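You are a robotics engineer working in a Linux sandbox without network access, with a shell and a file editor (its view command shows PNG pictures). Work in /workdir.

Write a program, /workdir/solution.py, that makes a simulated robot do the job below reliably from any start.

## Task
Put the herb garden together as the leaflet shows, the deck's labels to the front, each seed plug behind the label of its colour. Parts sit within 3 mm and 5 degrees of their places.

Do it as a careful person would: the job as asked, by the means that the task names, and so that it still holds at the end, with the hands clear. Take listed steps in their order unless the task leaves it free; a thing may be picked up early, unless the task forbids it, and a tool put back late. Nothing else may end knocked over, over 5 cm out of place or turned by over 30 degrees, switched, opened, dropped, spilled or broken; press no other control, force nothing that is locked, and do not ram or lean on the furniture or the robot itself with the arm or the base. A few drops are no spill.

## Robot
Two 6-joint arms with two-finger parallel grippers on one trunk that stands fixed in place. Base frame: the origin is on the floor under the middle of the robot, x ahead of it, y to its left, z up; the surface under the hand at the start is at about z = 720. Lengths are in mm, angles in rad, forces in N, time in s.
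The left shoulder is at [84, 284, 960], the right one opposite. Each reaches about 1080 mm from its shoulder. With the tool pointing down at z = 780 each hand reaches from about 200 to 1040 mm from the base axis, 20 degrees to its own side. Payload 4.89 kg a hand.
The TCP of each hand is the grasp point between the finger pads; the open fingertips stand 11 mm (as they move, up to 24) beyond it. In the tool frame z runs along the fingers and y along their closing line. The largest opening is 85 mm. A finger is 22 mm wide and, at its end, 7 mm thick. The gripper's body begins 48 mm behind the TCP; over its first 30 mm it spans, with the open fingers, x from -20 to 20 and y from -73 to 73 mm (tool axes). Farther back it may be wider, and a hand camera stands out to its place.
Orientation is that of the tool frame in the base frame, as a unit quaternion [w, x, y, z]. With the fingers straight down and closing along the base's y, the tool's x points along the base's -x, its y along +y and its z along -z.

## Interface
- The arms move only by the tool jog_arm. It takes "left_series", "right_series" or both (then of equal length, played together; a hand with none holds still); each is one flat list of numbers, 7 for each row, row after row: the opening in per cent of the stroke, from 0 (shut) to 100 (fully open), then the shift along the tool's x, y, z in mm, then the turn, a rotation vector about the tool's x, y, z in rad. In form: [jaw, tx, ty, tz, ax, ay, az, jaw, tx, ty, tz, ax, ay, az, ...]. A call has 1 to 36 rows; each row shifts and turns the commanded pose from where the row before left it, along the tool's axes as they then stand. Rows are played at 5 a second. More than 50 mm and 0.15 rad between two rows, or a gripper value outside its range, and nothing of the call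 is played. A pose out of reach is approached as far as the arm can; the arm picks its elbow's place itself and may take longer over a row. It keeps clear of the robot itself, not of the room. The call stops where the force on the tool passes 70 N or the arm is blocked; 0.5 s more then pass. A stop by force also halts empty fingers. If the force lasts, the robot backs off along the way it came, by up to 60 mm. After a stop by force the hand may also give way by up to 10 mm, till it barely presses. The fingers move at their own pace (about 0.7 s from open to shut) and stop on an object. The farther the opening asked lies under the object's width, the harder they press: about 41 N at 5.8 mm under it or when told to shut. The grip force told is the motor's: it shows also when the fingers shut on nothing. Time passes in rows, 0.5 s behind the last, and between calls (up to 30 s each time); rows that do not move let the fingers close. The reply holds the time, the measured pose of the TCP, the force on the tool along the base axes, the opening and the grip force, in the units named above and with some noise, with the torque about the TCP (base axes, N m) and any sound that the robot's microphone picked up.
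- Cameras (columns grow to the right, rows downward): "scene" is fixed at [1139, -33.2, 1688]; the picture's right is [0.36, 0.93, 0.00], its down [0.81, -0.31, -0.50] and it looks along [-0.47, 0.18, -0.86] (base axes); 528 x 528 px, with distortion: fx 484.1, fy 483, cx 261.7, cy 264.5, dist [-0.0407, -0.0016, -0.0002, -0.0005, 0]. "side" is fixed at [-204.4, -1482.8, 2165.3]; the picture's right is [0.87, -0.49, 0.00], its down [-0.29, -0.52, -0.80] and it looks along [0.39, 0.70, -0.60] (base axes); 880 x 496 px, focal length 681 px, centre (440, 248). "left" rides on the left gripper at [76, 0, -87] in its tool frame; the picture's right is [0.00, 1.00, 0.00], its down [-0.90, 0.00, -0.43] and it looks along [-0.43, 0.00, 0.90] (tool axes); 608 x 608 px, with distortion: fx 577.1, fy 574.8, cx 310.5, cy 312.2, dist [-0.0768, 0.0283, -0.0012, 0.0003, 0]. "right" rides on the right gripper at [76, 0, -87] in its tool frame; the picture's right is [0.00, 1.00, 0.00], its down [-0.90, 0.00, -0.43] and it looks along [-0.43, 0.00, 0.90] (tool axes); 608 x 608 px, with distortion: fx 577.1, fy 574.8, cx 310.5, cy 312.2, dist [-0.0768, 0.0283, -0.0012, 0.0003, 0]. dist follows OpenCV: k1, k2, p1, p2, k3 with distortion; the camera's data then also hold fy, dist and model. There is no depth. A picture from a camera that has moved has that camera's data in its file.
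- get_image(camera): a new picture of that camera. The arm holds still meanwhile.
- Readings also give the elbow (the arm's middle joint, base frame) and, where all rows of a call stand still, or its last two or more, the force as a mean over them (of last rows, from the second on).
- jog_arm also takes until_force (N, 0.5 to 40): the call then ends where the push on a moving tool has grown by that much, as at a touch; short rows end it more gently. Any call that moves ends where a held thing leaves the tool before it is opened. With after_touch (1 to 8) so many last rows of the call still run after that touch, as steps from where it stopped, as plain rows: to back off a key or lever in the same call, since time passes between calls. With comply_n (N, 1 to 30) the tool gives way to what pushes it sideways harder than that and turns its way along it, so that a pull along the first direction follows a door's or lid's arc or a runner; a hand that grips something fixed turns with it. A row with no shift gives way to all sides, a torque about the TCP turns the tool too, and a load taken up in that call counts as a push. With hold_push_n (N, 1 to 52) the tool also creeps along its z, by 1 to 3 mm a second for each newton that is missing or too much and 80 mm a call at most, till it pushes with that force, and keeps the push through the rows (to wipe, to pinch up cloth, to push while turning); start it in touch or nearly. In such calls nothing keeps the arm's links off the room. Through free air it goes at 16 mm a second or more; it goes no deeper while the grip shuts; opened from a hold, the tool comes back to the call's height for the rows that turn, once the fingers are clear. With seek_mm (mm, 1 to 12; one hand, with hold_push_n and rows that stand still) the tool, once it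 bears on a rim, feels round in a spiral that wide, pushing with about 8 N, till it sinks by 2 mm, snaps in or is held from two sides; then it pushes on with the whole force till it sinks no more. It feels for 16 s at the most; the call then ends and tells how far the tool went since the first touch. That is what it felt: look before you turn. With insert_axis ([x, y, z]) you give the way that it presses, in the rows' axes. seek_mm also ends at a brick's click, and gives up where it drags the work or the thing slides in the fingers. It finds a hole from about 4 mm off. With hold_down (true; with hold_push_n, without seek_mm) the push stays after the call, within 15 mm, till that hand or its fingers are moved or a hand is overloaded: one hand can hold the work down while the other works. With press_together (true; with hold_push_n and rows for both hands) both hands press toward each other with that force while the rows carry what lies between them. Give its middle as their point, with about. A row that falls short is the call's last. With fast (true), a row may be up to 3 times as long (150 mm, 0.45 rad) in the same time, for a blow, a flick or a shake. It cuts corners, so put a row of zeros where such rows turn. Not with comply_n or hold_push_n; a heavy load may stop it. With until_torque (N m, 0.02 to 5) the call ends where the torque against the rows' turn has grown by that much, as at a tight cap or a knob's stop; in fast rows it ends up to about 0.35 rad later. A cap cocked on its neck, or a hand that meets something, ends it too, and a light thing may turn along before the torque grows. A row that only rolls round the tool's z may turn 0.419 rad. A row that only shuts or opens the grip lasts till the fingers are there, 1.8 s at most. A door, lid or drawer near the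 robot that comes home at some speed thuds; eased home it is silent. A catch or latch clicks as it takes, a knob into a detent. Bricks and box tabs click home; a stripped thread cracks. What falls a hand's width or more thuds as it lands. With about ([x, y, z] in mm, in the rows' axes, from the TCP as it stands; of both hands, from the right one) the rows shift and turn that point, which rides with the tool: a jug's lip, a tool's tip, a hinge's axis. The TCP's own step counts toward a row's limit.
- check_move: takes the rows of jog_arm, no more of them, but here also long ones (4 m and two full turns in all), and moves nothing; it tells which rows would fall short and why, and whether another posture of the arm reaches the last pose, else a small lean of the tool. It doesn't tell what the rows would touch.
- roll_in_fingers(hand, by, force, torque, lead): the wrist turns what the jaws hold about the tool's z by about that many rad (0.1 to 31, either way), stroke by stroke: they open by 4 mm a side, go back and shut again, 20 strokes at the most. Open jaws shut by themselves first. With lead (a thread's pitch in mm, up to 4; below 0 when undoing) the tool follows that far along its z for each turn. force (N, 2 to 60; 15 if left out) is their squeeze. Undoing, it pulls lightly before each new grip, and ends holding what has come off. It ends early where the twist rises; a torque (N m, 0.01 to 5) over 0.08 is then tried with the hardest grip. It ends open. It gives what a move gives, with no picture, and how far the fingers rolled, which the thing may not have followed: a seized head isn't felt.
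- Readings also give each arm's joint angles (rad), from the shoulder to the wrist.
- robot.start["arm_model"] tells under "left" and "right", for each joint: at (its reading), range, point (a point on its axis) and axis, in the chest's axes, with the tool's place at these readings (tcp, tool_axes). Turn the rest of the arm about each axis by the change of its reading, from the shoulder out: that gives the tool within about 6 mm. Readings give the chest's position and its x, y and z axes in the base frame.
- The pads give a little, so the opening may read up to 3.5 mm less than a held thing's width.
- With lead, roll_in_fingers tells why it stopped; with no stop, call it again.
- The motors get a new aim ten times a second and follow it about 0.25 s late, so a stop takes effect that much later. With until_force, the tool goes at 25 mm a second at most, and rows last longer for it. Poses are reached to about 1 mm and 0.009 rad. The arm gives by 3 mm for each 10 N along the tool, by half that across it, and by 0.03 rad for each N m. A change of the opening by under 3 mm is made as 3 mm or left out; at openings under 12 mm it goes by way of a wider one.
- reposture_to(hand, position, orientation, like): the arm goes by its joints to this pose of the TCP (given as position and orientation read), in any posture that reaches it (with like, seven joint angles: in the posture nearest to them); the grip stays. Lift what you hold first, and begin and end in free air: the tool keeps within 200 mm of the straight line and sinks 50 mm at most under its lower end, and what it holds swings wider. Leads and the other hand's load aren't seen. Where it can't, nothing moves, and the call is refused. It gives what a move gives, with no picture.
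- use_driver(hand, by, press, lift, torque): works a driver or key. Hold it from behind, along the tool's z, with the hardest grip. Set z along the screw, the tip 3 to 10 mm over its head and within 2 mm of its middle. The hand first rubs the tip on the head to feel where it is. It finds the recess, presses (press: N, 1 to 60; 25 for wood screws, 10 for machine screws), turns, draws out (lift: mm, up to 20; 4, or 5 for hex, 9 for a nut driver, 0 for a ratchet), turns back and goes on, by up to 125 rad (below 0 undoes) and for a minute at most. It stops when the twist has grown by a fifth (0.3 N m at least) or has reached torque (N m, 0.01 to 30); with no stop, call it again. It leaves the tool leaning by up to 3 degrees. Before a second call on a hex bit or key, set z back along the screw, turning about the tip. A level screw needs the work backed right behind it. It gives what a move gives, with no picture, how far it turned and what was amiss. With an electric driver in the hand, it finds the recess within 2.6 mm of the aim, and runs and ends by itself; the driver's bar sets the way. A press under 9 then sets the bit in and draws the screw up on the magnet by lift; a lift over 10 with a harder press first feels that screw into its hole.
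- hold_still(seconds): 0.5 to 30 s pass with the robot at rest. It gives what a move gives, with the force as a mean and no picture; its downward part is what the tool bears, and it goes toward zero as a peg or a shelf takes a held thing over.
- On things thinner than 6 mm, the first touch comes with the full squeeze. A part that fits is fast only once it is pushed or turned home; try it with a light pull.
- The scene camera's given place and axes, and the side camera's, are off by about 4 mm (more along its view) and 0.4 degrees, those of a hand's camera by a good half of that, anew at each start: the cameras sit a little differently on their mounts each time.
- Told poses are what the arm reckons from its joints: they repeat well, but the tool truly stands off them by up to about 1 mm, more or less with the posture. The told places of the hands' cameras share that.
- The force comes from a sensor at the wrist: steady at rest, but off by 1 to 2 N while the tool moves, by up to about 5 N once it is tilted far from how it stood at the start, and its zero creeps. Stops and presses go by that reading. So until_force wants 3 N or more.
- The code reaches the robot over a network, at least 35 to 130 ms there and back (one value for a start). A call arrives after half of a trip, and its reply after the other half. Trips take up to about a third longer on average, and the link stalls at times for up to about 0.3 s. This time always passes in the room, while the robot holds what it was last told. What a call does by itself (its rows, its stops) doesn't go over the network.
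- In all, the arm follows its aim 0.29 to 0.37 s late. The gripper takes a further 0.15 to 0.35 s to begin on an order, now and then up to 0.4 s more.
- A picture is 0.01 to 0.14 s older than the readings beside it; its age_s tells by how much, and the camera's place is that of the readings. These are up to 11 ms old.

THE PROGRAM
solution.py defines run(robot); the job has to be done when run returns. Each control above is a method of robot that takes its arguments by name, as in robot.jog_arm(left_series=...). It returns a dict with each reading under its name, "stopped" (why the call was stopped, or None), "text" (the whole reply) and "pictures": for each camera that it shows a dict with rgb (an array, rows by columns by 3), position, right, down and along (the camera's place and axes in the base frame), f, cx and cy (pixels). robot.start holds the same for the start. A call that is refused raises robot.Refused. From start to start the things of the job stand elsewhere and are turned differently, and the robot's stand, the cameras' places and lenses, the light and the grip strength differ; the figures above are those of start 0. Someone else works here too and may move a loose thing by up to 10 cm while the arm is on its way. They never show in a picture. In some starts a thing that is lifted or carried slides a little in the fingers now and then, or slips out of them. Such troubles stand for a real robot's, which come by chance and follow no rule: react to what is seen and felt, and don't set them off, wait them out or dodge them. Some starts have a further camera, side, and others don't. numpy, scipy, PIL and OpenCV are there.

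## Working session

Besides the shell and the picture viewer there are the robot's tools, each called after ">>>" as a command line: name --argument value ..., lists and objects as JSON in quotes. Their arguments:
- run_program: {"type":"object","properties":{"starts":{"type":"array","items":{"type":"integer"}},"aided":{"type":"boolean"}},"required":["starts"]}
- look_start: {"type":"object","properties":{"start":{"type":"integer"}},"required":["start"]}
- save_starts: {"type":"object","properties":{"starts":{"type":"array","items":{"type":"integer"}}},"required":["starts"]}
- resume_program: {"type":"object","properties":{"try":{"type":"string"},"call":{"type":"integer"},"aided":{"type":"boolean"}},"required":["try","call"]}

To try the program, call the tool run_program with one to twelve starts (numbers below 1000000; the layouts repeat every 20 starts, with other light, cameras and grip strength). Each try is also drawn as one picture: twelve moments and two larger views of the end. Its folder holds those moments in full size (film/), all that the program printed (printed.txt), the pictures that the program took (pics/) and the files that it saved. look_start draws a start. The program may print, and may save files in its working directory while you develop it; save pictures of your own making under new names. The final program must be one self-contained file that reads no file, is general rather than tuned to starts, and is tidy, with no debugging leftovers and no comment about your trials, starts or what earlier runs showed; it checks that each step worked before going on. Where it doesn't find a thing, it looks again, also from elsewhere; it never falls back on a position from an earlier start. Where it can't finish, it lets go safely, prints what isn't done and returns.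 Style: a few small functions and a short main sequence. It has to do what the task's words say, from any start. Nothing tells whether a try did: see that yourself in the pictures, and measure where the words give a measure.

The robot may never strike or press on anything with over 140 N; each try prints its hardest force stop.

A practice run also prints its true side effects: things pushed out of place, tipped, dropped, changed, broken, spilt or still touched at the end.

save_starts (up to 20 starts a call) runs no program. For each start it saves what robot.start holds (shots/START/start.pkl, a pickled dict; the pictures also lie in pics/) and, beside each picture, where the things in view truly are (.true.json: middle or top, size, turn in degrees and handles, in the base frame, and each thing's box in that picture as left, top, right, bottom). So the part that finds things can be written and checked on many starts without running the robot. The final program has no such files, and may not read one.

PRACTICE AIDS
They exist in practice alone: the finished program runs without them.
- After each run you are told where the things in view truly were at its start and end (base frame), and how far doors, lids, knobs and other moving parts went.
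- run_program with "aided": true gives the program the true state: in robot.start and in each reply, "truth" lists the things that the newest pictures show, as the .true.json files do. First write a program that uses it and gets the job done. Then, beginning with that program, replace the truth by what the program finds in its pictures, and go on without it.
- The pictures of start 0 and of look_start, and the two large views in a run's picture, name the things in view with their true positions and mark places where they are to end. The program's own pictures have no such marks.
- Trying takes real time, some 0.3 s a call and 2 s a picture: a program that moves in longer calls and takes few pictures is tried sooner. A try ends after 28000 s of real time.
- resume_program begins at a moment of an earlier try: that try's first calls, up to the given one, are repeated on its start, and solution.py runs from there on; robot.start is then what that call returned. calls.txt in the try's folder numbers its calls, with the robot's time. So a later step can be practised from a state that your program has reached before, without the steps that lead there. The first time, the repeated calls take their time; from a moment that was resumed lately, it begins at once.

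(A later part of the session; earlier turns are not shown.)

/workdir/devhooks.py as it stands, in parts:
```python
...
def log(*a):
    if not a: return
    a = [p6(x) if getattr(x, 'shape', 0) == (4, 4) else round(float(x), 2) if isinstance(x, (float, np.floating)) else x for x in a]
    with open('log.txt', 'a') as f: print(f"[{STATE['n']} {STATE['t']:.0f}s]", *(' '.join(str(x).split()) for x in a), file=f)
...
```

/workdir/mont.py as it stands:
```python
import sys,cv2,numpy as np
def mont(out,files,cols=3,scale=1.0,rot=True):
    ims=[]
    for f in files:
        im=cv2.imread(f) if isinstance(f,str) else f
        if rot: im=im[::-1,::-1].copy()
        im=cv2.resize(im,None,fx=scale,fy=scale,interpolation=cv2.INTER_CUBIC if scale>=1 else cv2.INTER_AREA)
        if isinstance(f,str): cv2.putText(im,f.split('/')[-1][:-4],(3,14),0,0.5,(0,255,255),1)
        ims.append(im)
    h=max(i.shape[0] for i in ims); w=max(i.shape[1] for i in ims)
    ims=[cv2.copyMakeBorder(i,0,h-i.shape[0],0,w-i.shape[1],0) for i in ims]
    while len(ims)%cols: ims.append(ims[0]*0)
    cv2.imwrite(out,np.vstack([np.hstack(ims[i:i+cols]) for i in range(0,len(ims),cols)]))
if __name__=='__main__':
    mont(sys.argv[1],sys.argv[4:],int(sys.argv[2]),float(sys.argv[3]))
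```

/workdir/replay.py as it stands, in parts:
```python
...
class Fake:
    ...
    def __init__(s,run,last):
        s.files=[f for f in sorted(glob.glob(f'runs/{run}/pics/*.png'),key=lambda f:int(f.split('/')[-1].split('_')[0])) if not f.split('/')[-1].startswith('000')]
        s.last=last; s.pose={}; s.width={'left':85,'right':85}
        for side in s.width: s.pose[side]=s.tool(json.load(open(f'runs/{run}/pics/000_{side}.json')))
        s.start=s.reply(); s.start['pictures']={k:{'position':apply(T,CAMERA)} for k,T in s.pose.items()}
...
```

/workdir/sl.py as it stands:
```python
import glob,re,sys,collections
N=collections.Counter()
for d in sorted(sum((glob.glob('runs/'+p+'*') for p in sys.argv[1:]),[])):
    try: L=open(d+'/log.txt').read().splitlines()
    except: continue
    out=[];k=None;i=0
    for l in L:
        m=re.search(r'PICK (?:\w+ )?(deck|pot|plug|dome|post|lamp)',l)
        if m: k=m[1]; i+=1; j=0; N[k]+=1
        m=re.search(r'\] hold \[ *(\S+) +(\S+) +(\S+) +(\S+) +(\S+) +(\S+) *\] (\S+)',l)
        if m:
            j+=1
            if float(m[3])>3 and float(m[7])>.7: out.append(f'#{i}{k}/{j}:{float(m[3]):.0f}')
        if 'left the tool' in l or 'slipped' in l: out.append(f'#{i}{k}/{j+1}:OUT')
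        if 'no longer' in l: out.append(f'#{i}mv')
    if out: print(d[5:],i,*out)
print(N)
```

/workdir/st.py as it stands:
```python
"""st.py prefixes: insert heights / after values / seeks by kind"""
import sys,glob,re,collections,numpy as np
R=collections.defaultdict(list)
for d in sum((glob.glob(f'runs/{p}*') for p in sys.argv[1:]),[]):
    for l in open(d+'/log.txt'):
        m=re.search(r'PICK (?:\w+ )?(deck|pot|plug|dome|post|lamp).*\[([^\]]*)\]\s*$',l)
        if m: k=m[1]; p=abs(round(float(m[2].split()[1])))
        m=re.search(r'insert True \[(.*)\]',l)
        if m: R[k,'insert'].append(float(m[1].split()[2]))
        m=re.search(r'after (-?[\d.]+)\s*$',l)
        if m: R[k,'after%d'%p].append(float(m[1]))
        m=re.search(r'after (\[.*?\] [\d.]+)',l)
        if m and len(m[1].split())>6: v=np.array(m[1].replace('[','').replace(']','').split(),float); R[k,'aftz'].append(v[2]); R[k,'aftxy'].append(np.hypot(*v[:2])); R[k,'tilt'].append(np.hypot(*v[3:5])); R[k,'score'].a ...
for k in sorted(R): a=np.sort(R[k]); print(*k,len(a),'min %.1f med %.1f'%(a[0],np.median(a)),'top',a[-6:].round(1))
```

>>> run_program --starts '[206,209,148,149,150,151,152,153,154,155,156,157]'

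```text
start 206: the program ran to its end; ended at 853 s after 501 calls; force stops 0; side effects: none; picture: runs/028_start206/film.png
truly, at the start (base frame, mm): herb garden tank middle [618.0, 20.0, 755.0], turned -89.0 degrees; planting deck middle [626.0, 461.0, 733.0], turned -10.0 degrees; net pot middle [469.0, 286.0, 745.0], turned -105.0 degrees; green seed plug middle [563.0, -195.0, 742.0], turned -97.0 degrees; grow dome middle [677.0, -358.0, 736.0], turned -124.0 degrees; net pot middle [414.0, 204.0, 745.0], turned 125.0 degrees; purple seed plug middle [719.0, -172.0, 742.0], turned -78.0 degrees; grow dome middle [444.0, -169.0, 736.0], turned -95.0 degrees; net pot middle [745.0, 31.0, 745.0], turned 71.0 degrees; yellow seed plug middle [388.0, -126.0, 742.0], turned 46.0 degrees; grow dome middle [455.0, 22.0, 736.0], turned -178.0 degrees; net pot middle [593.0, 292.0, 745.0], turned -114.0 degrees; orange seed plug middle [535.0, -242.0, 742.0], turned 142.0 degrees; grow dome middle [602.0, -435.0, 736.0], turned 2.0 degrees; net pot middle [684.0, 289.0, 745.0], turned -125.0 degrees; blue seed plug middle [653.0, -212.0, 742.0], turned -71.0 degrees
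truly, at the end (base frame, mm): herb garden tank middle [620.0, 19.0, 755.0], turned -89.0 degrees; planting deck middle [620.0, 19.0, 796.0], turned -89.0 degrees; net pot middle [620.0, -93.0, 778.0], turned -145.0 degrees; green seed plug middle [617.0, 131.0, 793.0], turned -124.0 degrees; grow dome middle [619.0, -37.0, 808.0], turned -163.0 degrees; net pot middle [618.0, 131.0, 778.0], turned 126.0 degrees; purple seed plug middle [618.0, 74.0, 793.0], turned -77.0 degrees; grow dome middle [618.0, 131.0, 808.0], turned -65.0 degrees; net pot middle [618.0, 74.0, 778.0], turned 31.0 degrees; yellow seed plug middle [619.0, 20.0, 793.0], turned 47.0 degrees; grow dome middle [618.0, 74.0, 808.0], turned 143.0 degrees; net pot middle [619.0, 19.0, 778.0], turned -152.0 degrees; orange seed plug middle [618.0, -38.0, 793.0], turned 143.0 degrees; grow dome middle [620.0, -93.0, 808.0], turned -37.0 degrees; net pot middle [619.0, -37.0, 778.0], turned -171.0 degrees; blue seed plug middle [620.0, -93.0, 793.0], turned -21.0 degrees
Trouble: the pot is no longer where it was
The herb garden is put together.

start 209: the program ran to its end; ended at 900 s after 499 calls; force stops 0; side effects: none; picture: runs/028_start209/film.png
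truly, at the start (base frame, mm): herb garden tank middle [748.0, 15.0, 755.0], turned -88.0 degrees; planting deck middle [749.0, 432.0, 733.0], turned 173.0 degrees; net pot middle [628.0, 247.0, 745.0], turned -13.0 degrees; green seed plug middle [710.0, -241.0, 742.0], turned -39.0 degrees; grow dome middle [833.0, -332.0, 736.0], turned 80.0 degrees; net pot middle [505.0, 84.0, 745.0], turned 11.0 degrees; purple seed plug middle [885.0, -201.0, 742.0], turned 43.0 degrees; grow dome middle [863.0, -417.0, 736.0], turned 57.0 degrees; net pot middle [866.0, 33.0, 745.0], turned -121.0 degrees; yellow seed plug middle [525.0, -233.0, 742.0], turned -109.0 degrees; grow dome middle [720.0, -407.0, 736.0], turned 35.0 degrees; net pot middle [775.0, 308.0, 745.0], turned -138.0 degrees; orange seed plug middle [639.0, -301.0, 742.0], turned -106.0 degrees; grow dome middle [871.0, -123.0, 736.0], turned -179.0 degrees; net pot middle [470.0, 160.0, 745.0], turned -111.0 degrees; blue seed plug middle [707.0, -326.0, 742.0], turned -99.0 degrees
truly, at the end (base frame, mm): herb garden tank middle [750.0, 13.0, 755.0], turned -89.0 degrees; planting deck middle [750.0, 13.0, 796.0], turned -89.0 degrees; net pot middle [747.0, 69.0, 778.0], turned -52.0 degrees; green seed plug middle [745.0, 125.0, 793.0], turned -37.0 degrees; grow dome middle [747.0, 69.0, 808.0], turned 34.0 degrees; net pot middle [745.0, 125.0, 778.0], turned 13.0 degrees; purple seed plug middle [747.0, 69.0, 793.0], turned 44.0 degrees; grow dome middle [751.0, -98.0, 808.0], turned 18.0 degrees; net pot middle [751.0, -98.0, 778.0], turned -171.0 degrees; yellow seed plug middle [748.0, 13.0, 793.0], turned -107.0 degrees; grow dome middle [749.0, -43.0, 808.0], turned 10.0 degrees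; net pot middle [748.0, 13.0, 778.0], turned -97.0 degrees; orange seed plug middle [749.0, -42.0, 793.0], turned -105.0 degrees; grow dome middle [745.0, 126.0, 808.0], turned 132.0 degrees; net pot middle [749.0, -43.0, 778.0], turned -63.0 degrees; blue seed plug middle [750.0, -98.0, 793.0], turned -99.0 degrees
Trouble: the right hand did not get to its goal (stopped in row 7 (right hand): the held thing left the tool; the commanded pose is now the measured one)
The herb garden is put together.

start 148: the program ran to its end; ended at 936 s after 535 calls; force stops 0; side effects: none; picture: runs/028_start148/film.png
truly, at the start (base frame, mm): herb garden tank middle [673.0, -37.0, 755.0], turned -91.0 degrees; planting deck middle [592.0, 422.0, 733.0], turned -1.0 degrees; net pot middle [631.0, 224.0, 745.0], turned 128.0 degrees; green seed plug middle [588.0, -265.0, 742.0], turned -110.0 degrees; grow dome middle [346.0, -259.0, 736.0], turned -35.0 degrees; net pot middle [438.0, 259.0, 745.0], turned 78.0 degrees; purple seed plug middle [797.0, -197.0, 742.0], turned 75.0 degrees; grow dome middle [634.0, -396.0, 736.0], turned -28.0 degrees; net pot middle [553.0, 187.0, 745.0], turned -178.0 degrees; yellow seed plug middle [464.0, -265.0, 742.0], turned -68.0 degrees; grow dome middle [391.0, -405.0, 736.0], turned -66.0 degrees; net pot middle [652.0, 300.0, 745.0], turned 13.0 degrees; orange seed plug middle [540.0, -298.0, 742.0], turned 67.0 degrees; grow dome middle [754.0, -375.0, 736.0], turned -147.0 degrees; net pot middle [789.0, -13.0, 745.0], turned -80.0 degrees; blue seed plug middle [739.0, -296.0, 742.0], turned -117.0 degrees
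truly, at the end (base frame, mm): herb garden tank middle [674.0, -38.0, 755.0], turned -91.0 degrees; planting deck middle [674.0, -38.0, 796.0], turned -91.0 degrees; net pot middle [674.0, 19.0, 778.0], turned 87.0 degrees; green seed plug middle [674.0, 74.0, 793.0], turned -92.0 degrees; grow dome middle [674.0, 18.0, 808.0], turned -77.0 degrees; net pot middle [670.0, -149.0, 778.0], turned 37.0 degrees; purple seed plug middle [673.0, 19.0, 793.0], turned 84.0 degrees; grow dome middle [672.0, -38.0, 808.0], turned -70.0 degrees; net pot middle [675.0, 74.0, 778.0], turned -180.0 degrees; yellow seed plug middle [672.0, -38.0, 793.0], turned -59.0 degrees; grow dome middle [671.0, -149.0, 808.0], turned -28.0 degrees; net pot middle [671.0, -93.0, 778.0], turned -28.0 degrees; orange seed plug middle [671.0, -92.0, 793.0], turned 61.0 degrees; grow dome middle [675.0, 75.0, 808.0], turned -107.0 degrees; net pot middle [672.0, -37.0, 778.0], turned -120.0 degrees; blue seed plug middle [669.0, -149.0, 793.0], turned -92.0 degrees
Trouble: the right hand did not get to its goal (stopped in row 4 (right hand): the held thing left the tool; the commanded pose is now the measured one)
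The herb garden is put together.

start 149: the program ran to its end; ended at 839 s after 476 calls; force stops 0; side effects: none; picture: runs/028_start149/film.png
truly, at the start (base frame, mm): herb garden tank middle [748.0, 15.0, 755.0], turned -88.0 degrees; planting deck middle [748.0, 432.0, 733.0], turned 173.0 degrees; net pot middle [628.0, 247.0, 745.0], turned -13.0 degrees; green seed plug middle [710.0, -241.0, 742.0], turned -39.0 degrees; grow dome middle [833.0, -332.0, 736.0], turned 80.0 degrees; net pot middle [505.0, 85.0, 745.0], turned 11.0 degrees; purple seed plug middle [885.0, -200.0, 742.0], turned 43.0 degrees; grow dome middle [863.0, -417.0, 736.0], turned 57.0 degrees; net pot middle [865.0, 34.0, 745.0], turned -121.0 degrees; yellow seed plug middle [525.0, -233.0, 742.0], turned -109.0 degrees; grow dome middle [720.0, -407.0, 736.0], turned 36.0 degrees; net pot middle [775.0, 308.0, 745.0], turned -138.0 degrees; orange seed plug middle [639.0, -301.0, 742.0], turned -106.0 degrees; grow dome middle [871.0, -122.0, 736.0], turned -179.0 degrees; net pot middle [470.0, 160.0, 745.0], turned -111.0 degrees; blue seed plug middle [708.0, -326.0, 742.0], turned -99.0 degrees
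truly, at the end (base frame, mm): herb garden tank middle [749.0, 13.0, 755.0], turned -89.0 degrees; planting deck middle [750.0, 12.0, 796.0], turned -89.0 degrees; net pot middle [746.0, 68.0, 778.0], turned -53.0 degrees; green seed plug middle [745.0, 123.0, 793.0], turned -37.0 degrees; grow dome middle [747.0, 67.0, 808.0], turned 41.0 degrees; net pot middle [745.0, 124.0, 778.0], turned 13.0 degrees; purple seed plug middle [746.0, 67.0, 793.0], turned 45.0 degrees; grow dome middle [750.0, -100.0, 808.0], turned 18.0 degrees; net pot middle [751.0, -100.0, 778.0], turned -79.0 degrees; yellow seed plug middle [747.0, 12.0, 793.0], turned -107.0 degrees; grow dome middle [749.0, -44.0, 808.0], turned -4.0 degrees; net pot middle [748.0, 12.0, 778.0], turned -176.0 degrees; orange seed plug middle [749.0, -44.0, 793.0], turned -104.0 degrees; grow dome middle [745.0, 123.0, 808.0], turned 133.0 degrees; net pot middle [749.0, -44.0, 778.0], turned -145.0 degrees; blue seed plug middle [750.0, -100.0, 793.0], turned -98.0 degrees
The herb garden is put together.

start 150: the program ran to its end; ended at 840 s after 475 calls; force stops 0; side effects: none; picture: runs/028_start150/film.png
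truly, at the start (base frame, mm): herb garden tank middle [685.0, 27.0, 755.0], turned -90.0 degrees; planting deck middle [656.0, 465.0, 733.0], turned 9.0 degrees; net pot middle [828.0, 22.0, 745.0], turned 88.0 degrees; green seed plug middle [563.0, -137.0, 742.0], turned -98.0 degrees; grow dome middle [824.0, -91.0, 736.0], turned -114.0 degrees; net pot middle [728.0, 280.0, 745.0], turned -164.0 degrees; purple seed plug middle [832.0, -171.0, 742.0], turned 111.0 degrees; grow dome middle [770.0, -232.0, 736.0], turned -138.0 degrees; net pot middle [801.0, 113.0, 745.0], turned -6.0 degrees; yellow seed plug middle [489.0, -143.0, 742.0], turned -54.0 degrees; grow dome middle [617.0, -374.0, 736.0], turned -115.0 degrees; net pot middle [512.0, 99.0, 745.0], turned 20.0 degrees; orange seed plug middle [566.0, -72.0, 742.0], turned 94.0 degrees; grow dome middle [524.0, -292.0, 736.0], turned -75.0 degrees; net pot middle [746.0, 349.0, 745.0], turned 65.0 degrees; blue seed plug middle [602.0, -253.0, 742.0], turned -83.0 degrees
truly, at the end (base frame, mm): herb garden tank middle [687.0, 25.0, 755.0], turned -90.0 degrees; planting deck middle [687.0, 25.0, 796.0], turned -90.0 degrees; net pot middle [685.0, 25.0, 778.0], turned 128.0 degrees; green seed plug middle [685.0, 137.0, 793.0], turned -99.0 degrees; grow dome middle [686.0, 137.0, 808.0], turned -84.0 degrees; net pot middle [685.0, -32.0, 778.0], turned -125.0 degrees; purple seed plug middle [685.0, 80.0, 793.0], turned 97.0 degrees; grow dome middle [685.0, 80.0, 808.0], turned -177.0 degrees; net pot middle [685.0, 80.0, 778.0], turned -47.0 degrees; yellow seed plug middle [685.0, 25.0, 793.0], turned -55.0 degrees; grow dome middle [685.0, -88.0, 808.0], turned -155.0 degrees;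 net pot middle [686.0, 137.0, 778.0], turned 20.0 degrees; orange seed plug middle [685.0, -32.0, 793.0], turned 93.0 degrees; grow dome middle [686.0, 25.0, 808.0], turned -115.0 degrees; net pot middle [684.0, -87.0, 778.0], turned 25.0 degrees; blue seed plug middle [684.0, -88.0, 793.0], turned -83.0 degrees
The herb garden is put together.

start 151: the program ran to its end; ended at 807 s after 473 calls; force stops 0; side effects: none; picture: runs/028_start151/film.png
truly, at the start (base frame, mm): herb garden tank middle [542.0, 32.0, 755.0], turned -88.0 degrees; planting deck middle [568.0, 487.0, 733.0], turned 6.0 degrees; net pot middle [347.0, 68.0, 745.0], turned -151.0 degrees; green seed plug middle [564.0, -234.0, 742.0], turned -103.0 degrees; grow dome middle [334.0, -252.0, 736.0], turned 123.0 degrees; net pot middle [572.0, 295.0, 745.0], turned -85.0 degrees; purple seed plug middle [665.0, -101.0, 742.0], turned 20.0 degrees; grow dome middle [467.0, -368.0, 736.0], turned -19.0 degrees; net pot middle [354.0, 144.0, 745.0], turned 119.0 degrees; yellow seed plug middle [444.0, -305.0, 742.0], turned -74.0 degrees; grow dome middle [337.0, -6.0, 736.0], turned -22.0 degrees; net pot middle [259.0, 185.0, 745.0], turned 150.0 degrees; orange seed plug middle [375.0, -104.0, 742.0], turned -73.0 degrees; grow dome middle [652.0, -236.0, 736.0], turned 174.0 degrees; net pot middle [512.0, 347.0, 745.0], turned -178.0 degrees; blue seed plug middle [404.0, -197.0, 742.0], turned -76.0 degrees
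truly, at the end (base frame, mm): herb garden tank middle [544.0, 30.0, 755.0], turned -88.0 degrees; planting deck middle [544.0, 30.0, 796.0], turned -88.0 degrees; net pot middle [539.0, 142.0, 778.0], turned -150.0 degrees; green seed plug middle [538.0, 142.0, 793.0], turned -101.0 degrees; grow dome middle [543.0, -27.0, 808.0], turned -106.0 degrees; net pot middle [541.0, 85.0, 778.0], turned -124.0 degrees; purple seed plug middle [541.0, 85.0, 793.0], turned 21.0 degrees; grow dome middle [543.0, 30.0, 808.0], turned -57.0 degrees; net pot middle [542.0, 30.0, 778.0], turned 160.0 degrees; yellow seed plug middle [542.0, 30.0, 793.0], turned -72.0 degrees; grow dome middle [542.0, 86.0, 808.0], turned -61.0 degrees; net pot middle [545.0, -82.0, 778.0], turned -168.0 degrees; orange seed plug middle [544.0, -26.0, 793.0], turned -72.0 degrees; grow dome middle [539.0, 142.0, 808.0], turned -155.0 degrees; net pot middle [543.0, -26.0, 778.0], turned -136.0 degrees; blue seed plug middle [545.0, -83.0, 793.0], turned -74.0 degrees
The herb garden is put together.

start 152: the program ran to its end; ended at 912 s after 508 calls; force stops 0; side effects: none; picture: runs/028_start152/film.png
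truly, at the start (base frame, mm): herb garden tank middle [633.0, 130.0, 755.0], turned 107.0 degrees; planting deck middle [460.0, 597.0, 733.0], turned -174.0 degrees; net pot middle [346.0, 122.0, 745.0], turned 57.0 degrees; green seed plug middle [551.0, -103.0, 742.0], turned -103.0 degrees; grow dome middle [516.0, -221.0, 736.0], turned -97.0 degrees; net pot middle [318.0, 379.0, 745.0], turned 170.0 degrees; purple seed plug middle [622.0, -94.0, 742.0], turned 134.0 degrees; grow dome middle [674.0, -289.0, 736.0], turned -179.0 degrees; net pot middle [531.0, 367.0, 745.0], turned -13.0 degrees; yellow seed plug middle [376.0, -41.0, 742.0], turned -91.0 degrees; grow dome middle [628.0, -159.0, 736.0], turned -133.0 degrees; net pot middle [559.0, 437.0, 745.0], turned -14.0 degrees; orange seed plug middle [440.0, -96.0, 742.0], turned 40.0 degrees; grow dome middle [298.0, -154.0, 736.0], turned 19.0 degrees; net pot middle [430.0, 362.0, 745.0], turned -145.0 degrees; blue seed plug middle [553.0, -150.0, 742.0], turned -88.0 degrees
truly, at the end (base frame, mm): herb garden tank middle [632.0, 131.0, 755.0], turned 107.0 degrees; planting deck middle [632.0, 131.0, 796.0], turned 107.0 degrees; net pot middle [667.0, 24.0, 778.0], turned 54.0 degrees; green seed plug middle [666.0, 25.0, 793.0], turned -66.0 degrees; grow dome middle [619.0, 186.0, 808.0], turned -129.0 degrees; net pot middle [602.0, 239.0, 778.0], turned 146.0 degrees; purple seed plug middle [650.0, 78.0, 793.0], turned 112.0 degrees; grow dome middle [602.0, 239.0, 808.0], turned -123.0 degrees; net pot middle [651.0, 78.0, 778.0], turned -35.0 degrees; yellow seed plug middle [635.0, 132.0, 793.0], turned -104.0 degrees; grow dome middle [667.0, 24.0, 808.0], turned -157.0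 degrees; net pot middle [619.0, 185.0, 778.0], turned -38.0 degrees; orange seed plug middle [619.0, 185.0, 793.0], turned 37.0 degrees; grow dome middle [651.0, 77.0, 808.0], turned -6.0 degrees; net pot middle [635.0, 131.0, 778.0], turned -169.0 degrees; blue seed plug middle [602.0, 239.0, 793.0], turned -101.0 degrees
Trouble: the deck has slid in the fingers and needs a new grip
The herb garden is put together.

start 153: the program ran to its end; ended at 799 s after 460 calls; force stops 0; side effects: none; picture: runs/028_start153/film.png
truly, at the start (base frame, mm): herb garden tank middle [535.0, 77.0, 755.0], turned -90.0 degrees; planting deck middle [566.0, 496.0, 733.0], turned -2.0 degrees; net pot middle [673.0, 158.0, 745.0], turned -32.0 degrees; green seed plug middle [397.0, -49.0, 742.0], turned 87.0 degrees; grow dome middle [454.0, -338.0, 736.0], turned 140.0 degrees; net pot middle [466.0, 385.0, 745.0], turned -154.0 degrees; purple seed plug middle [622.0, -156.0, 742.0], turned 33.0 degrees; grow dome middle [594.0, -403.0, 736.0], turned -120.0 degrees; net pot middle [371.0, 262.0, 745.0], turned 150.0 degrees; yellow seed plug middle [547.0, -148.0, 742.0], turned -61.0 degrees; grow dome middle [362.0, -205.0, 736.0], turned -123.0 degrees; net pot middle [442.0, 179.0, 745.0], turned -38.0 degrees; orange seed plug middle [470.0, -206.0, 742.0], turned -86.0 degrees; grow dome middle [436.0, -480.0, 736.0], turned -53.0 degrees; net pot middle [459.0, 611.0, 745.0], turned 57.0 degrees; blue seed plug middle [397.0, -113.0, 742.0], turned -66.0 degrees
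truly, at the end (base frame, mm): herb garden tank middle [536.0, 77.0, 755.0], turned -90.0 degrees; planting deck middle [537.0, 76.0, 796.0], turned -90.0 degrees; net pot middle [535.0, 133.0, 778.0], turned -72.0 degrees; green seed plug middle [534.0, 189.0, 793.0], turned 86.0 degrees; grow dome middle [535.0, 76.0, 808.0], turned 179.0 degrees; net pot middle [535.0, 20.0, 778.0], turned 166.0 degrees; purple seed plug middle [534.0, 133.0, 793.0], turned 33.0 degrees; grow dome middle [535.0, 21.0, 808.0], turned -80.0 degrees; net pot middle [535.0, 76.0, 778.0], turned 109.0 degrees; yellow seed plug middle [534.0, 77.0, 793.0], turned 10.0 degrees; grow dome middle [534.0, 132.0, 808.0], turned -84.0 degrees; net pot middle [535.0, 189.0, 778.0], turned -39.0 degrees; orange seed plug middle [535.0, 21.0, 793.0], turned -86.0 degrees; grow dome middle [534.0, -35.0, 808.0], turned -13.0 degrees; net pot middle [534.0, -36.0, 778.0], turned 17.0 degrees; blue seed plug middle [534.0, -36.0, 793.0], turned -65.0 degrees
The herb garden is put together.

start 154: the program ran to its end; ended at 881 s after 496 calls; force stops 0; side effects: none; picture: runs/028_start154/film.png
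truly, at the start (base frame, mm): herb garden tank middle [623.0, 153.0, 755.0], turned -92.0 degrees; planting deck middle [642.0, 611.0, 733.0], turned -162.0 degrees; net pot middle [734.0, 265.0, 745.0], turned -62.0 degrees; green seed plug middle [684.0, -88.0, 742.0], turned -57.0 degrees; grow dome middle [748.0, -387.0, 736.0], turned -135.0 degrees; net pot middle [465.0, 332.0, 745.0], turned -153.0 degrees; purple seed plug middle [783.0, -60.0, 742.0], turned -163.0 degrees; grow dome middle [771.0, -171.0, 736.0], turned 54.0 degrees; net pot middle [544.0, 478.0, 745.0], turned -54.0 degrees; yellow seed plug middle [435.0, -118.0, 742.0], turned -93.0 degrees; grow dome middle [374.0, -16.0, 736.0], turned 79.0 degrees; net pot middle [374.0, 301.0, 745.0], turned 179.0 degrees; orange seed plug middle [574.0, -94.0, 742.0], turned -98.0 degrees; grow dome middle [640.0, -221.0, 736.0], turned -40.0 degrees; net pot middle [745.0, 151.0, 745.0], turned 40.0 degrees; blue seed plug middle [630.0, -85.0, 742.0], turned -73.0 degrees
truly, at the end (base frame, mm): herb garden tank middle [625.0, 151.0, 755.0], turned -92.0 degrees; planting deck middle [626.0, 150.0, 796.0], turned -92.0 degrees; net pot middle [625.0, 206.0, 778.0], turned -103.0 degrees; green seed plug middle [627.0, 262.0, 793.0], turned -49.0 degrees; grow dome middle [620.0, 39.0, 808.0], turned -87.0 degrees; net pot middle [627.0, 262.0, 778.0], turned -155.0 degrees; purple seed plug middle [625.0, 207.0, 793.0], turned -166.0 degrees; grow dome middle [622.0, 94.0, 808.0], turned 91.0 degrees; net pot middle [620.0, 38.0, 778.0], turned -96.0 degrees; yellow seed plug middle [624.0, 150.0, 793.0], turned -96.0 degrees; grow dome middle [626.0, 206.0, 808.0], turned 37.0 degrees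; net pot middle [622.0, 94.0, 778.0], turned 137.0 degrees; orange seed plug middle [621.0, 94.0, 793.0], turned -100.0 degrees; grow dome middle [623.0, 150.0, 808.0], turned -2.0 degrees; net pot middle [624.0, 150.0, 778.0], turned -2.0 degrees; blue seed plug middle [620.0, 39.0, 793.0], turned -14.0 degrees
Trouble: the deck is no longer where it was
The herb garden is put together.

start 155: the program ran to its end; ended at 855 s after 498 calls; force stops 0; side effects: none; picture: runs/028_start155/film.png
truly, at the start (base frame, mm): herb garden tank middle [535.0, 77.0, 755.0], turned -90.0 degrees; planting deck middle [488.0, 530.0, 733.0], turned -10.0 degrees; net pot middle [329.0, 237.0, 745.0], turned 14.0 degrees; green seed plug middle [438.0, 0.0, 742.0], turned -15.0 degrees; grow dome middle [575.0, -224.0, 736.0], turned 18.0 degrees; net pot middle [407.0, 315.0, 745.0], turned -119.0 degrees; purple seed plug middle [637.0, -168.0, 742.0], turned -159.0 degrees; grow dome middle [495.0, -333.0, 736.0], turned -10.0 degrees; net pot middle [480.0, 390.0, 745.0], turned 118.0 degrees; yellow seed plug middle [433.0, -228.0, 742.0], turned -99.0 degrees; grow dome middle [677.0, -68.0, 736.0], turned 104.0 degrees; net pot middle [397.0, 412.0, 745.0], turned -101.0 degrees; orange seed plug middle [477.0, -143.0, 742.0], turned 84.0 degrees; grow dome middle [393.0, -318.0, 736.0], turned -65.0 degrees; net pot middle [654.0, 237.0, 745.0], turned -172.0 degrees; blue seed plug middle [520.0, -195.0, 742.0], turned -97.0 degrees
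truly, at the end (base frame, mm): herb garden tank middle [536.0, 75.0, 755.0], turned -90.0 degrees; planting deck middle [537.0, 75.0, 796.0], turned -90.0 degrees; net pot middle [535.0, 187.0, 778.0], turned 14.0 degrees; green seed plug middle [534.0, 187.0, 793.0], turned -24.0 degrees; grow dome middle [535.0, 131.0, 808.0], turned 57.0 degrees; net pot middle [535.0, 75.0, 778.0], turned -159.0 degrees; purple seed plug middle [534.0, 130.0, 793.0], turned -159.0 degrees; grow dome middle [535.0, 18.0, 808.0], turned -51.0 degrees; net pot middle [535.0, 19.0, 778.0], turned 159.0 degrees; yellow seed plug middle [535.0, 75.0, 793.0], turned -100.0 degrees; grow dome middle [535.0, 187.0, 808.0], turned 75.0 degrees; net pot middle [536.0, -38.0, 778.0], turned -61.0 degrees; orange seed plug middle [535.0, 18.0, 793.0], turned 55.0 degrees; grow dome middle [536.0, -38.0, 808.0], turned -105.0 degrees; net pot middle [535.0, 130.0, 778.0], turned 148.0 degrees; blue seed plug middle [535.0, -37.0, 793.0], turned -97.0 degrees
Trouble: the blue plug is no longer where it was
The herb garden is put together.

start 156: the program ran to its end; ended at 967 s after 539 calls; force stops 0; side effects: none; picture: runs/028_start156/film.png
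truly, at the start (base frame, mm): herb garden tank middle [585.0, 59.0, 755.0], turned -90.0 degrees; planting deck middle [623.0, 447.0, 733.0], turned 1.0 degrees; net pot middle [390.0, 47.0, 745.0], turned 29.0 degrees; green seed plug middle [578.0, -190.0, 742.0], turned 17.0 degrees; grow dome middle [388.0, -96.0, 736.0], turned 165.0 degrees; net pot middle [327.0, 258.0, 745.0], turned 166.0 degrees; purple seed plug middle [643.0, -188.0, 742.0], turned -63.0 degrees; grow dome middle [296.0, -119.0, 736.0], turned 144.0 degrees; net pot middle [308.0, 70.0, 745.0], turned -52.0 degrees; yellow seed plug middle [448.0, -253.0, 742.0], turned -140.0 degrees; grow dome middle [592.0, -351.0, 736.0], turned 3.0 degrees; net pot middle [567.0, 546.0, 745.0], turned -164.0 degrees; orange seed plug middle [421.0, -171.0, 742.0], turned -85.0 degrees; grow dome middle [326.0, -220.0, 736.0], turned -75.0 degrees; net pot middle [715.0, 24.0, 745.0], turned 105.0 degrees; blue seed plug middle [680.0, -286.0, 742.0], turned -99.0 degrees
truly, at the end (base frame, mm): herb garden tank middle [586.0, 57.0, 755.0], turned -90.0 degrees; planting deck middle [587.0, 57.0, 796.0], turned -90.0 degrees; net pot middle [584.0, 169.0, 778.0], turned 16.0 degrees; green seed plug middle [583.0, 169.0, 793.0], turned 16.0 degrees; grow dome middle [585.0, 170.0, 808.0], turned -165.0 degrees; net pot middle [585.0, 1.0, 778.0], turned 126.0 degrees; purple seed plug middle [585.0, 113.0, 793.0], turned -63.0 degrees; grow dome middle [584.0, -55.0, 808.0], turned 7.0 degrees; net pot middle [584.0, 57.0, 778.0], turned -83.0 degrees; yellow seed plug middle [584.0, 57.0, 793.0], turned -141.0 degrees; grow dome middle [585.0, 1.0, 808.0], turned -37.0 degrees; net pot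 middle [584.0, -55.0, 778.0], turned -144.0 degrees; orange seed plug middle [585.0, 1.0, 793.0], turned -84.0 degrees; grow dome middle [584.0, 57.0, 808.0], turned -115.0 degrees; net pot middle [584.0, 113.0, 778.0], turned 65.0 degrees; blue seed plug middle [584.0, -54.0, 793.0], turned -100.0 degrees
Trouble: the deck has slid in the fingers and needs a new grip
Trouble: the dome is no longer where it was
The herb garden is put together.

start 157: the program ran to its end; ended at 886 s after 506 calls; force stops 0; side effects: none; picture: runs/028_start157/film.png
truly, at the start (base frame, mm): herb garden tank middle [698.0, 8.0, 755.0], turned -88.0 degrees; planting deck middle [599.0, 436.0, 733.0], turned 177.0 degrees; net pot middle [461.0, 212.0, 745.0], turned -118.0 degrees; green seed plug middle [653.0, -216.0, 742.0], turned -159.0 degrees; grow dome middle [809.0, -216.0, 736.0], turned -161.0 degrees; net pot middle [840.0, 91.0, 745.0], turned -73.0 degrees; purple seed plug middle [748.0, -259.0, 742.0], turned -59.0 degrees; grow dome middle [769.0, -336.0, 736.0], turned -106.0 degrees; net pot middle [795.0, 351.0, 745.0], turned 69.0 degrees; yellow seed plug middle [461.0, -201.0, 742.0], turned -125.0 degrees; grow dome middle [779.0, -518.0, 736.0], turned -94.0 degrees; net pot middle [680.0, 299.0, 745.0], turned -16.0 degrees; orange seed plug middle [587.0, -290.0, 742.0], turned -108.0 degrees; grow dome middle [471.0, -343.0, 736.0], turned 77.0 degrees; net pot middle [816.0, -53.0, 745.0], turned 39.0 degrees; blue seed plug middle [676.0, -353.0, 742.0], turned -94.0 degrees
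truly, at the end (base frame, mm): herb garden tank middle [699.0, 6.0, 755.0], turned -88.0 degrees; planting deck middle [700.0, 5.0, 796.0], turned -88.0 degrees; net pot middle [695.0, 61.0, 778.0], turned -153.0 degrees; green seed plug middle [693.0, 118.0, 793.0], turned 173.0 degrees; grow dome middle [694.0, 118.0, 808.0], turned -129.0 degrees; net pot middle [694.0, 118.0, 778.0], turned -72.0 degrees; purple seed plug middle [695.0, 62.0, 793.0], turned -57.0 degrees; grow dome middle [696.0, 61.0, 808.0], turned -144.0 degrees; net pot middle [700.0, -51.0, 778.0], turned 61.0 degrees; yellow seed plug middle [698.0, 6.0, 793.0], turned -122.0 degrees; grow dome middle [702.0, -106.0, 808.0], turned -52.0 degrees; net pot middle [698.0, 5.0, 778.0], turned -54.0 degrees; orange seed plug middle [699.0, -51.0, 793.0], turned -106.0 degrees; grow dome middle [698.0, 6.0, 808.0], turned 119.0 degrees; net pot middle [702.0, -106.0, 778.0], turned 80.0 degrees; blue seed plug middle [701.0, -105.0, 793.0], turned -92.0 degrees
Trouble: the pot is no longer where it was
The herb garden is put together.
```

```bash
cd /workdir; python3 st.py 028; python3 sl.py 028; grep -h -E "CAUGHT|SEEK|DETOUR" runs/028*/log.txt | head; cat > ends.py <<'E'
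import sys,glob,cv2
from mont import mont
ims=[]
for d in sorted(glob.glob(f'runs/{sys.argv[1]}_*')):
    f=sorted(glob.glob(d+'/pics/*.png'),key=lambda f:int(f.split('/')[-1].split('_')[0]))[-1]
    im=cv2.imread(f)[::-1,::-1][130:560].copy(); cv2.putText(im,d[5:],(3,14),0,0.5,(0,255,255),1); ims.append(im)
mont('v/a.png',ims,3,1,rot=False)
ims=[]
for d in sorted(glob.glob(f'runs/{sys.argv[1]}_*')):
    im=cv2.imread(sorted(glob.glob(d+'/film/*.png'))[-1]); cv2.putText(im,d[5:],(3,14),0,0.5,(0,255,255),1); ims.append(im)
print(im.shape); mont('v/b.png',ims,4,.9,rot=False)
E
python3 ends.py 028
```

```text
deck after0 11 min -1.1 med -0.5 top [-0.5 -0.5 -0.4 -0.4 -0.4  0.1]
deck after15 1 min -1.0 med -1.0 top [-1.]
deck aftxy 12 min 0.5 med 0.9 top [0.9 1.  1.  1.  1.  1.3]
deck aftz 12 min -1.5 med -0.7 top [-0.7 -0.6 -0.4 -0.3  0.   0.5]
deck insert 12 min -1.1 med 0.1 top [0.1 0.4 0.5 0.8 0.9 1. ]
deck score 12 min 9.9 med 10.0 top [10. 10. 10. 10. 10. 10.]
deck tilt 12 min 0.1 med 0.8 top [0.8 0.8 0.8 0.8 0.9 0.9]
dome after0 55 min -2.2 med -0.8 top [-0.4 -0.4 -0.3 -0.2 -0.2 -0.1]
dome after15 5 min -3.0 med -2.0 top [-3.  -2.2 -2.  -1.6 -1.6]
dome insert 60 min -5.0 med -0.5 top [0.6 0.7 0.8 0.9 1.  1. ]
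lamp aftxy 12 min 0.1 med 0.8 top [0.9 1.  1.2 1.2 1.4 1.7]
lamp aftz 12 min -1.3 med -0.6 top [-0.5 -0.   0.   0.   0.   0.1]
lamp insert 12 min -0.7 med 0.1 top [0.2 0.3 0.8 1.2 1.3 1.4]
lamp score 12 min 9.4 med 9.7 top [ 9.7  9.9 10.  10.  10.  10. ]
lamp tilt 12 min 0.7 med 1.0 top [1.  1.1 1.1 1.2 1.4 1.6]
plug after0 58 min -0.7 med 0.3 top [0.6 0.6 0.6 0.6 0.6 0.8]
plug after15 2 min -0.3 med 0.0 top [-0.3  0.3]
plug insert 60 min -1.8 med -0.5 top [0.1 0.2 0.3 0.3 0.6 1.4]
post after0 20 min 0.5 med 0.9 top [1.  1.  1.1 1.1 1.5 1.6]
post after15 4 min 0.3 med 0.6 top [0.3 0.5 0.6 1. ]
post insert 24 min -0.5 med 0.7 top [1.  1.  1.1 1.1 1.6 1.6]
pot after0 56 min -0.4 med 0.3 top [0.9 0.9 1.  1.  1.  1.1]
pot after15 4 min 0.6 med 0.7 top [0.6 0.6 0.7 0.8]
pot insert 60 min -2.7 med -0.2 top [0.3 0.4 0.4 0.5 0.6 0.9]
028_start148 22 #11plug/2:OUT
028_start151 19 #18post/3:3
028_start152 20 #1deck/2:5 #18post/1:10
028_start154 20 #1mv
028_start155 20 #11mv
028_start156 21 #14mv
028_start157 20 #2mv
028_start206 20 #5mv #19post/1:11
028_start209 20 #15dome/2:OUT
Counter({'plug': 64, 'pot': 62, 'dome': 62, 'post': 24, 'deck': 15, 'lamp': 12})
(400, 640, 3)
```

View /workdir/v/a.png

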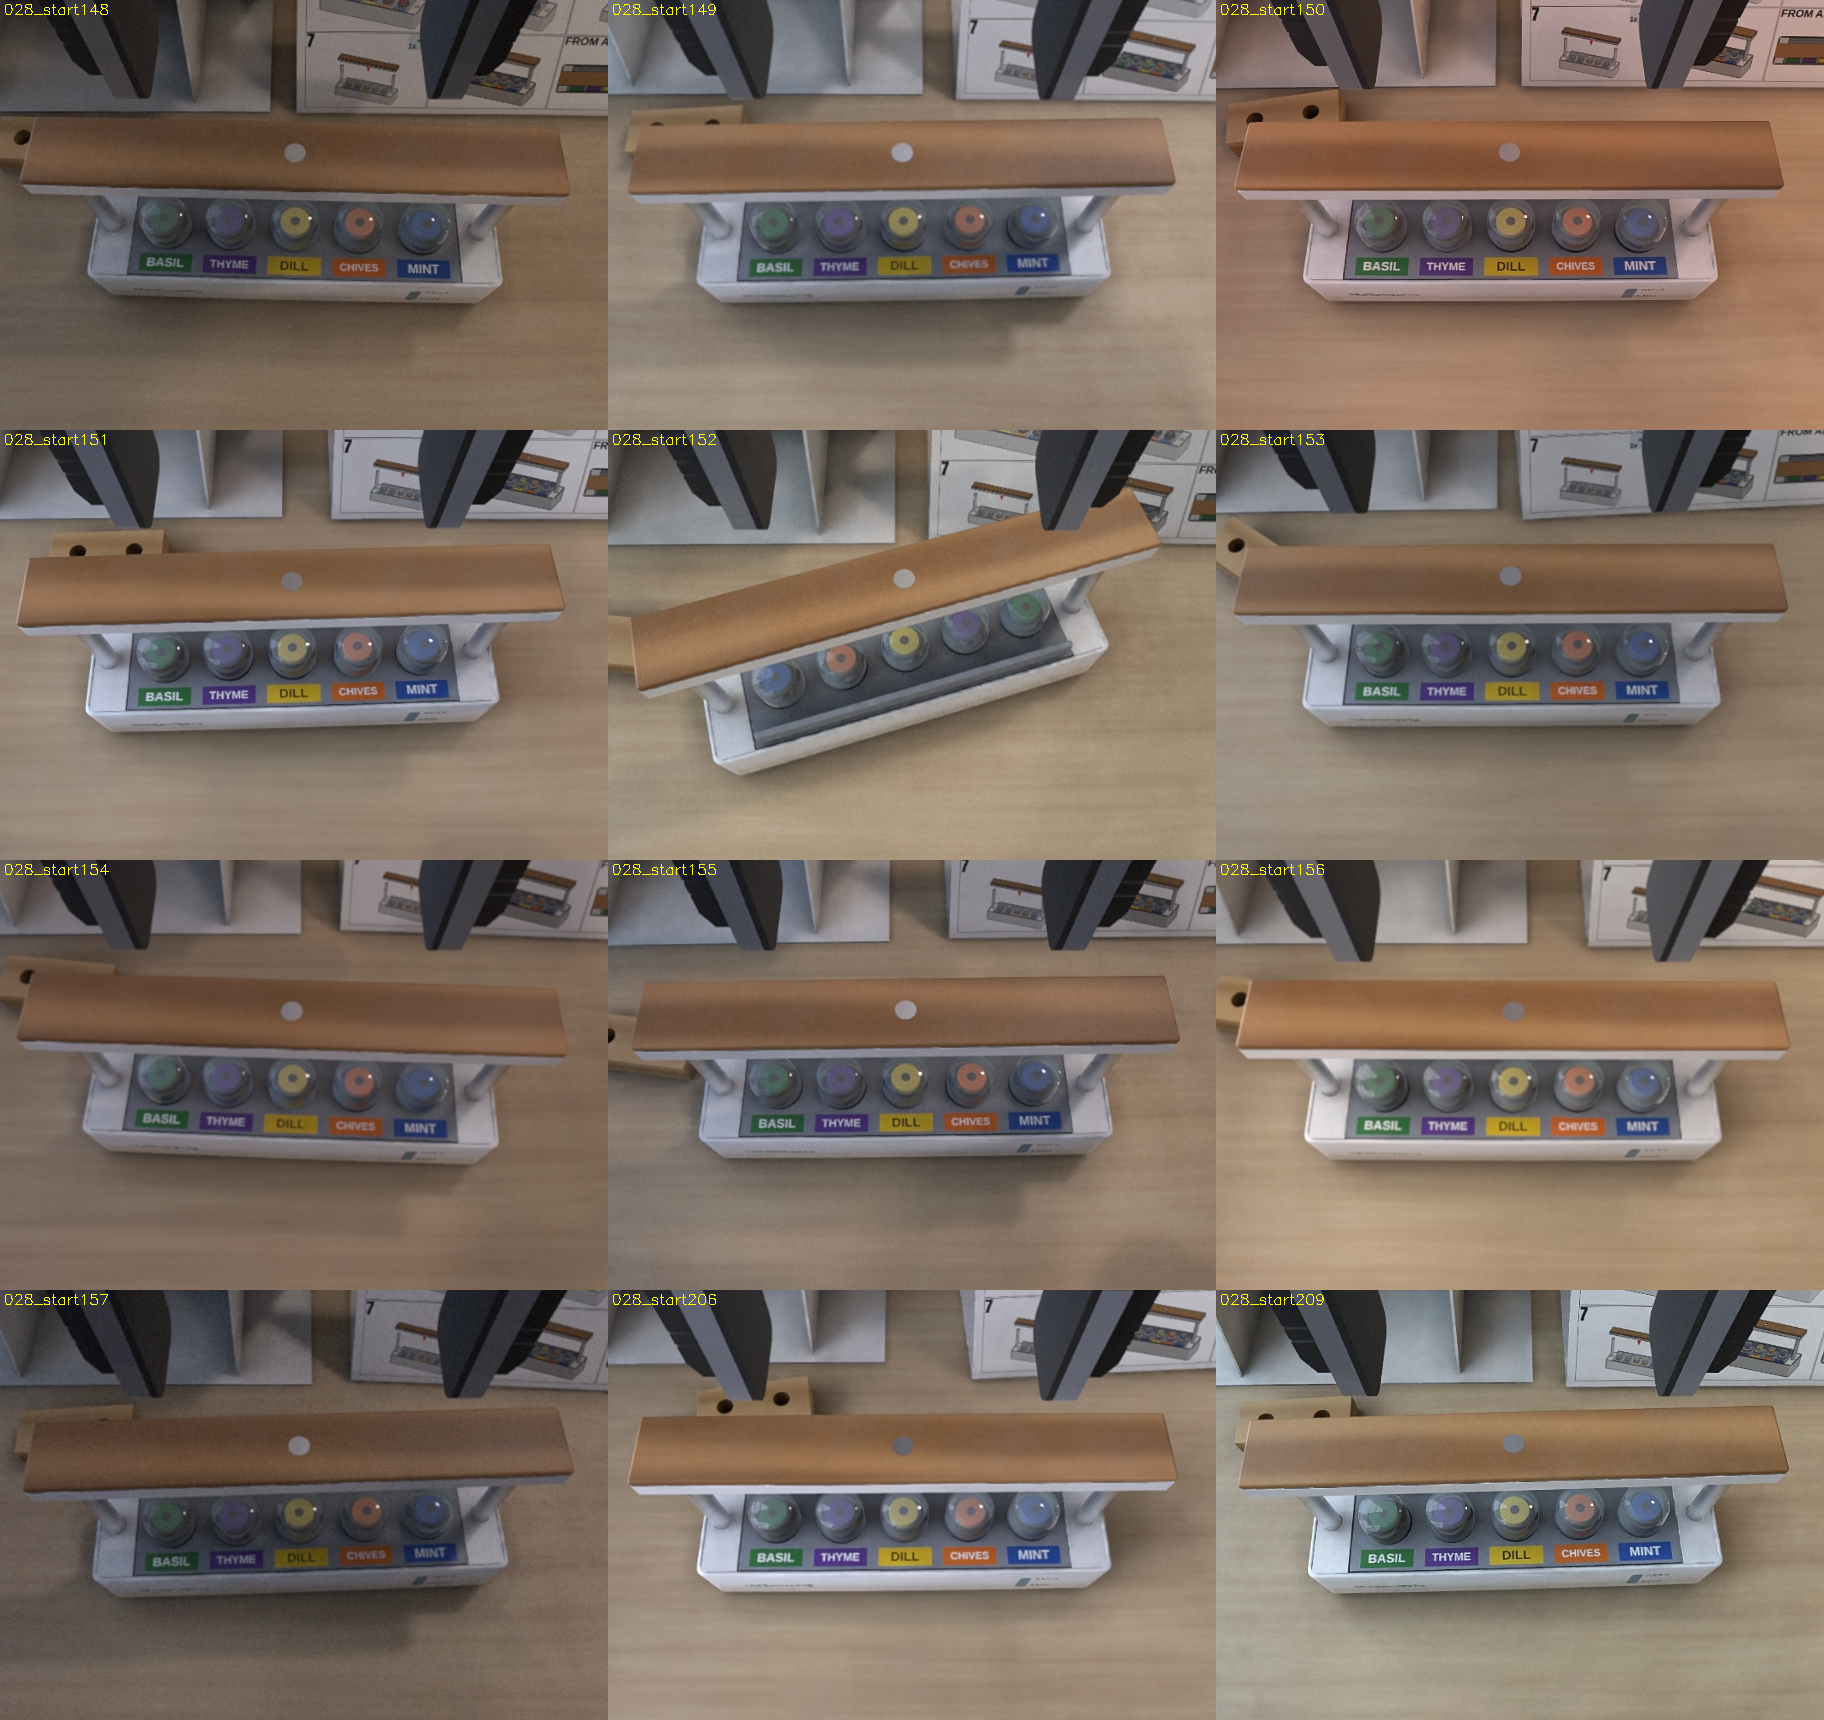

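```bash
cd /workdir; cat > margins.py <<'E'
import sys,glob,re,collections,numpy as np
R=collections.defaultdict(list)
for d in sum((glob.glob(f'runs/{p}*') for p in sys.argv[1:]),[]):
    k=None; first=True
    for l in open(d+'/log.txt'):
        t=d[5:].replace('_start',':')
        m=re.search(r'PICK (?:\w+ )?(deck|pot|plug|dome|post|lamp)',l)
        if m: k=m[1]
        if 'SNAP survey' in l: first=False
        for key,pat in (('front',r'front (\S+)'),('calib',r'calibrate .*\] (\S+)'),(f'aim {k}',r'aim \[.*?\] (\S+)'),(f'hold {k}',r'hold \[.*?\] (\S+)')):
            m=re.search(pat,l)
            if m: R[key].append((float(m[1]),t))
        m=re.search(r'see (?:\w+ )?(\w+) \[.*?\] (\S+)',l)
        if m: R['see '+m[1]].append((float(m[2]),t))
        m=re.search(r'posts \[(.*)\]',l)
        if m and first: v=m[1].split(); R['posts']+=[(float(v[0]),t),(float(v[2]),t)]
        m=re.search(r'detect (?:\w+ )?(\w+) \[(.*?)\]',l)
        if m and first:
            v=list(map(float,m[2].split()))+[0]*5; R['detect '+m[1]].append((v[4 if m[1] in('pot','dome') else 0],t))
for k in sorted(R): a=sorted(R[k]); print(k,len(a),*(f'{v}({t})' for v,t in a[:6]))
E
python3 margins.py 023 028
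```

```text
aim deck 48 0.91(023:120) 0.93(023:133) 0.98(023:120) 0.98(023:123) 0.99(023:133) 1.0(023:121)
aim dome 131 0.79(023:122) 0.79(023:122) 0.8(023:122) 0.82(023:122) 0.82(023:122) 0.82(023:122)
aim lamp 47 0.08(028:152) 0.21(023:131) 0.29(023:128) 0.31(023:126) 0.34(023:122) 0.35(023:124)
aim plug 115 0.92(028:149) 0.92(028:152) 0.96(028:206) 0.97(028:149) 0.97(028:206) 0.98(028:149)
aim post 46 0.94(028:152) 1.0(023:121) 1.0(023:121) 1.0(023:122) 1.0(023:122) 1.0(023:123)
aim pot 124 0.89(028:151) 0.9(023:123) 0.93(023:123) 0.93(023:131) 0.93(028:156) 0.93(028:209)
calib 48 0.98(023:123) 0.98(023:131) 0.99(023:120) 0.99(023:122) 0.99(023:123) 0.99(023:124)
detect deck 48 0.88(028:154) 0.89(028:154) 0.94(023:127) 0.95(023:127) 0.96(023:123) 0.97(028:152)
detect dome 24 0.91(023:124) 0.93(028:150) 0.94(023:123) 0.95(023:131) 0.96(023:121) 0.96(028:154)
detect lamp 48 0.91(028:150) 0.95(023:128) 0.95(028:156) 0.96(023:123) 0.97(023:124) 0.98(028:148)
detect plug 120 0.79(028:150) 0.96(028:150) 0.97(028:150) 0.97(028:209) 0.98(023:128) 0.98(023:133)
detect pot 24 0.81(023:122) 0.81(023:127) 0.85(023:133) 0.87(028:209) 0.89(023:120) 0.9(028:156)
detect stand 48 0.81(023:133) 0.82(028:151) 0.84(023:133) 0.86(023:123) 0.87(023:123) 0.87(028:209)
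detect tank 48 0.86(023:124) 0.93(023:131) 0.93(028:150) 0.94(023:127) 0.94(028:206) 0.95(023:123)
front 24 0.0(028:152) 0.71(028:206) 0.74(028:156) 0.75(023:126) 0.76(023:120) 0.76(023:138)
hold deck 244 0.34(028:156) 0.9(023:131) 0.91(023:138) 0.91(023:138) 0.91(023:138) 0.91(023:138)
hold dome 252 0.37(028:150) 0.38(023:131) 0.42(028:154) 0.45(023:122) 0.45(028:152) 0.46(028:149)
hold lamp 98 0.86(028:148) 0.88(023:128) 0.88(028:149) 0.89(028:148) 0.9(023:128) 0.9(028:148)
hold plug 233 0.54(028:148) 0.68(028:150) 0.73(023:124) 0.73(028:150) 0.86(023:126) 0.88(023:138)
hold post 139 0.47(028:154) 0.54(023:137) 0.56(023:127) 0.58(023:122) 0.6(023:123) 0.61(028:150)
hold pot 252 0.34(023:120) 0.34(023:120) 0.35(023:120) 0.35(023:120) 0.35(023:120) 0.36(023:120)
posts 96 0.58(028:154) 0.65(028:154) 0.69(023:123) 0.7(028:157) 0.73(023:123) 0.73(023:138)
see deck 58 0.0(023:122) 0.0(028:154) 0.71(023:123) 0.86(023:122) 0.92(028:150) 0.95(028:153)
see dome 240 0.08(028:156) 0.43(028:155) 0.46(023:124) 0.47(028:149) 0.47(028:152) 0.5(023:124)
see lamp 74 0.62(023:123) 0.66(023:123) 0.7(023:138) 0.71(028:156) 0.71(028:206) 0.72(023:121)
see plug 236 0.0(023:131) 0.0(028:155) 0.5(028:150) 0.64(023:124) 0.67(028:154) 0.68(023:133)
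see post 92 0.46(023:123) 0.58(028:149) 0.64(023:128) 0.65(023:123) 0.66(028:149) 0.71(023:123)
see pot 252 0.0(023:126) 0.0(023:133) 0.0(028:157) 0.0(028:206) 0.53(023:120) 0.54(023:120)
```

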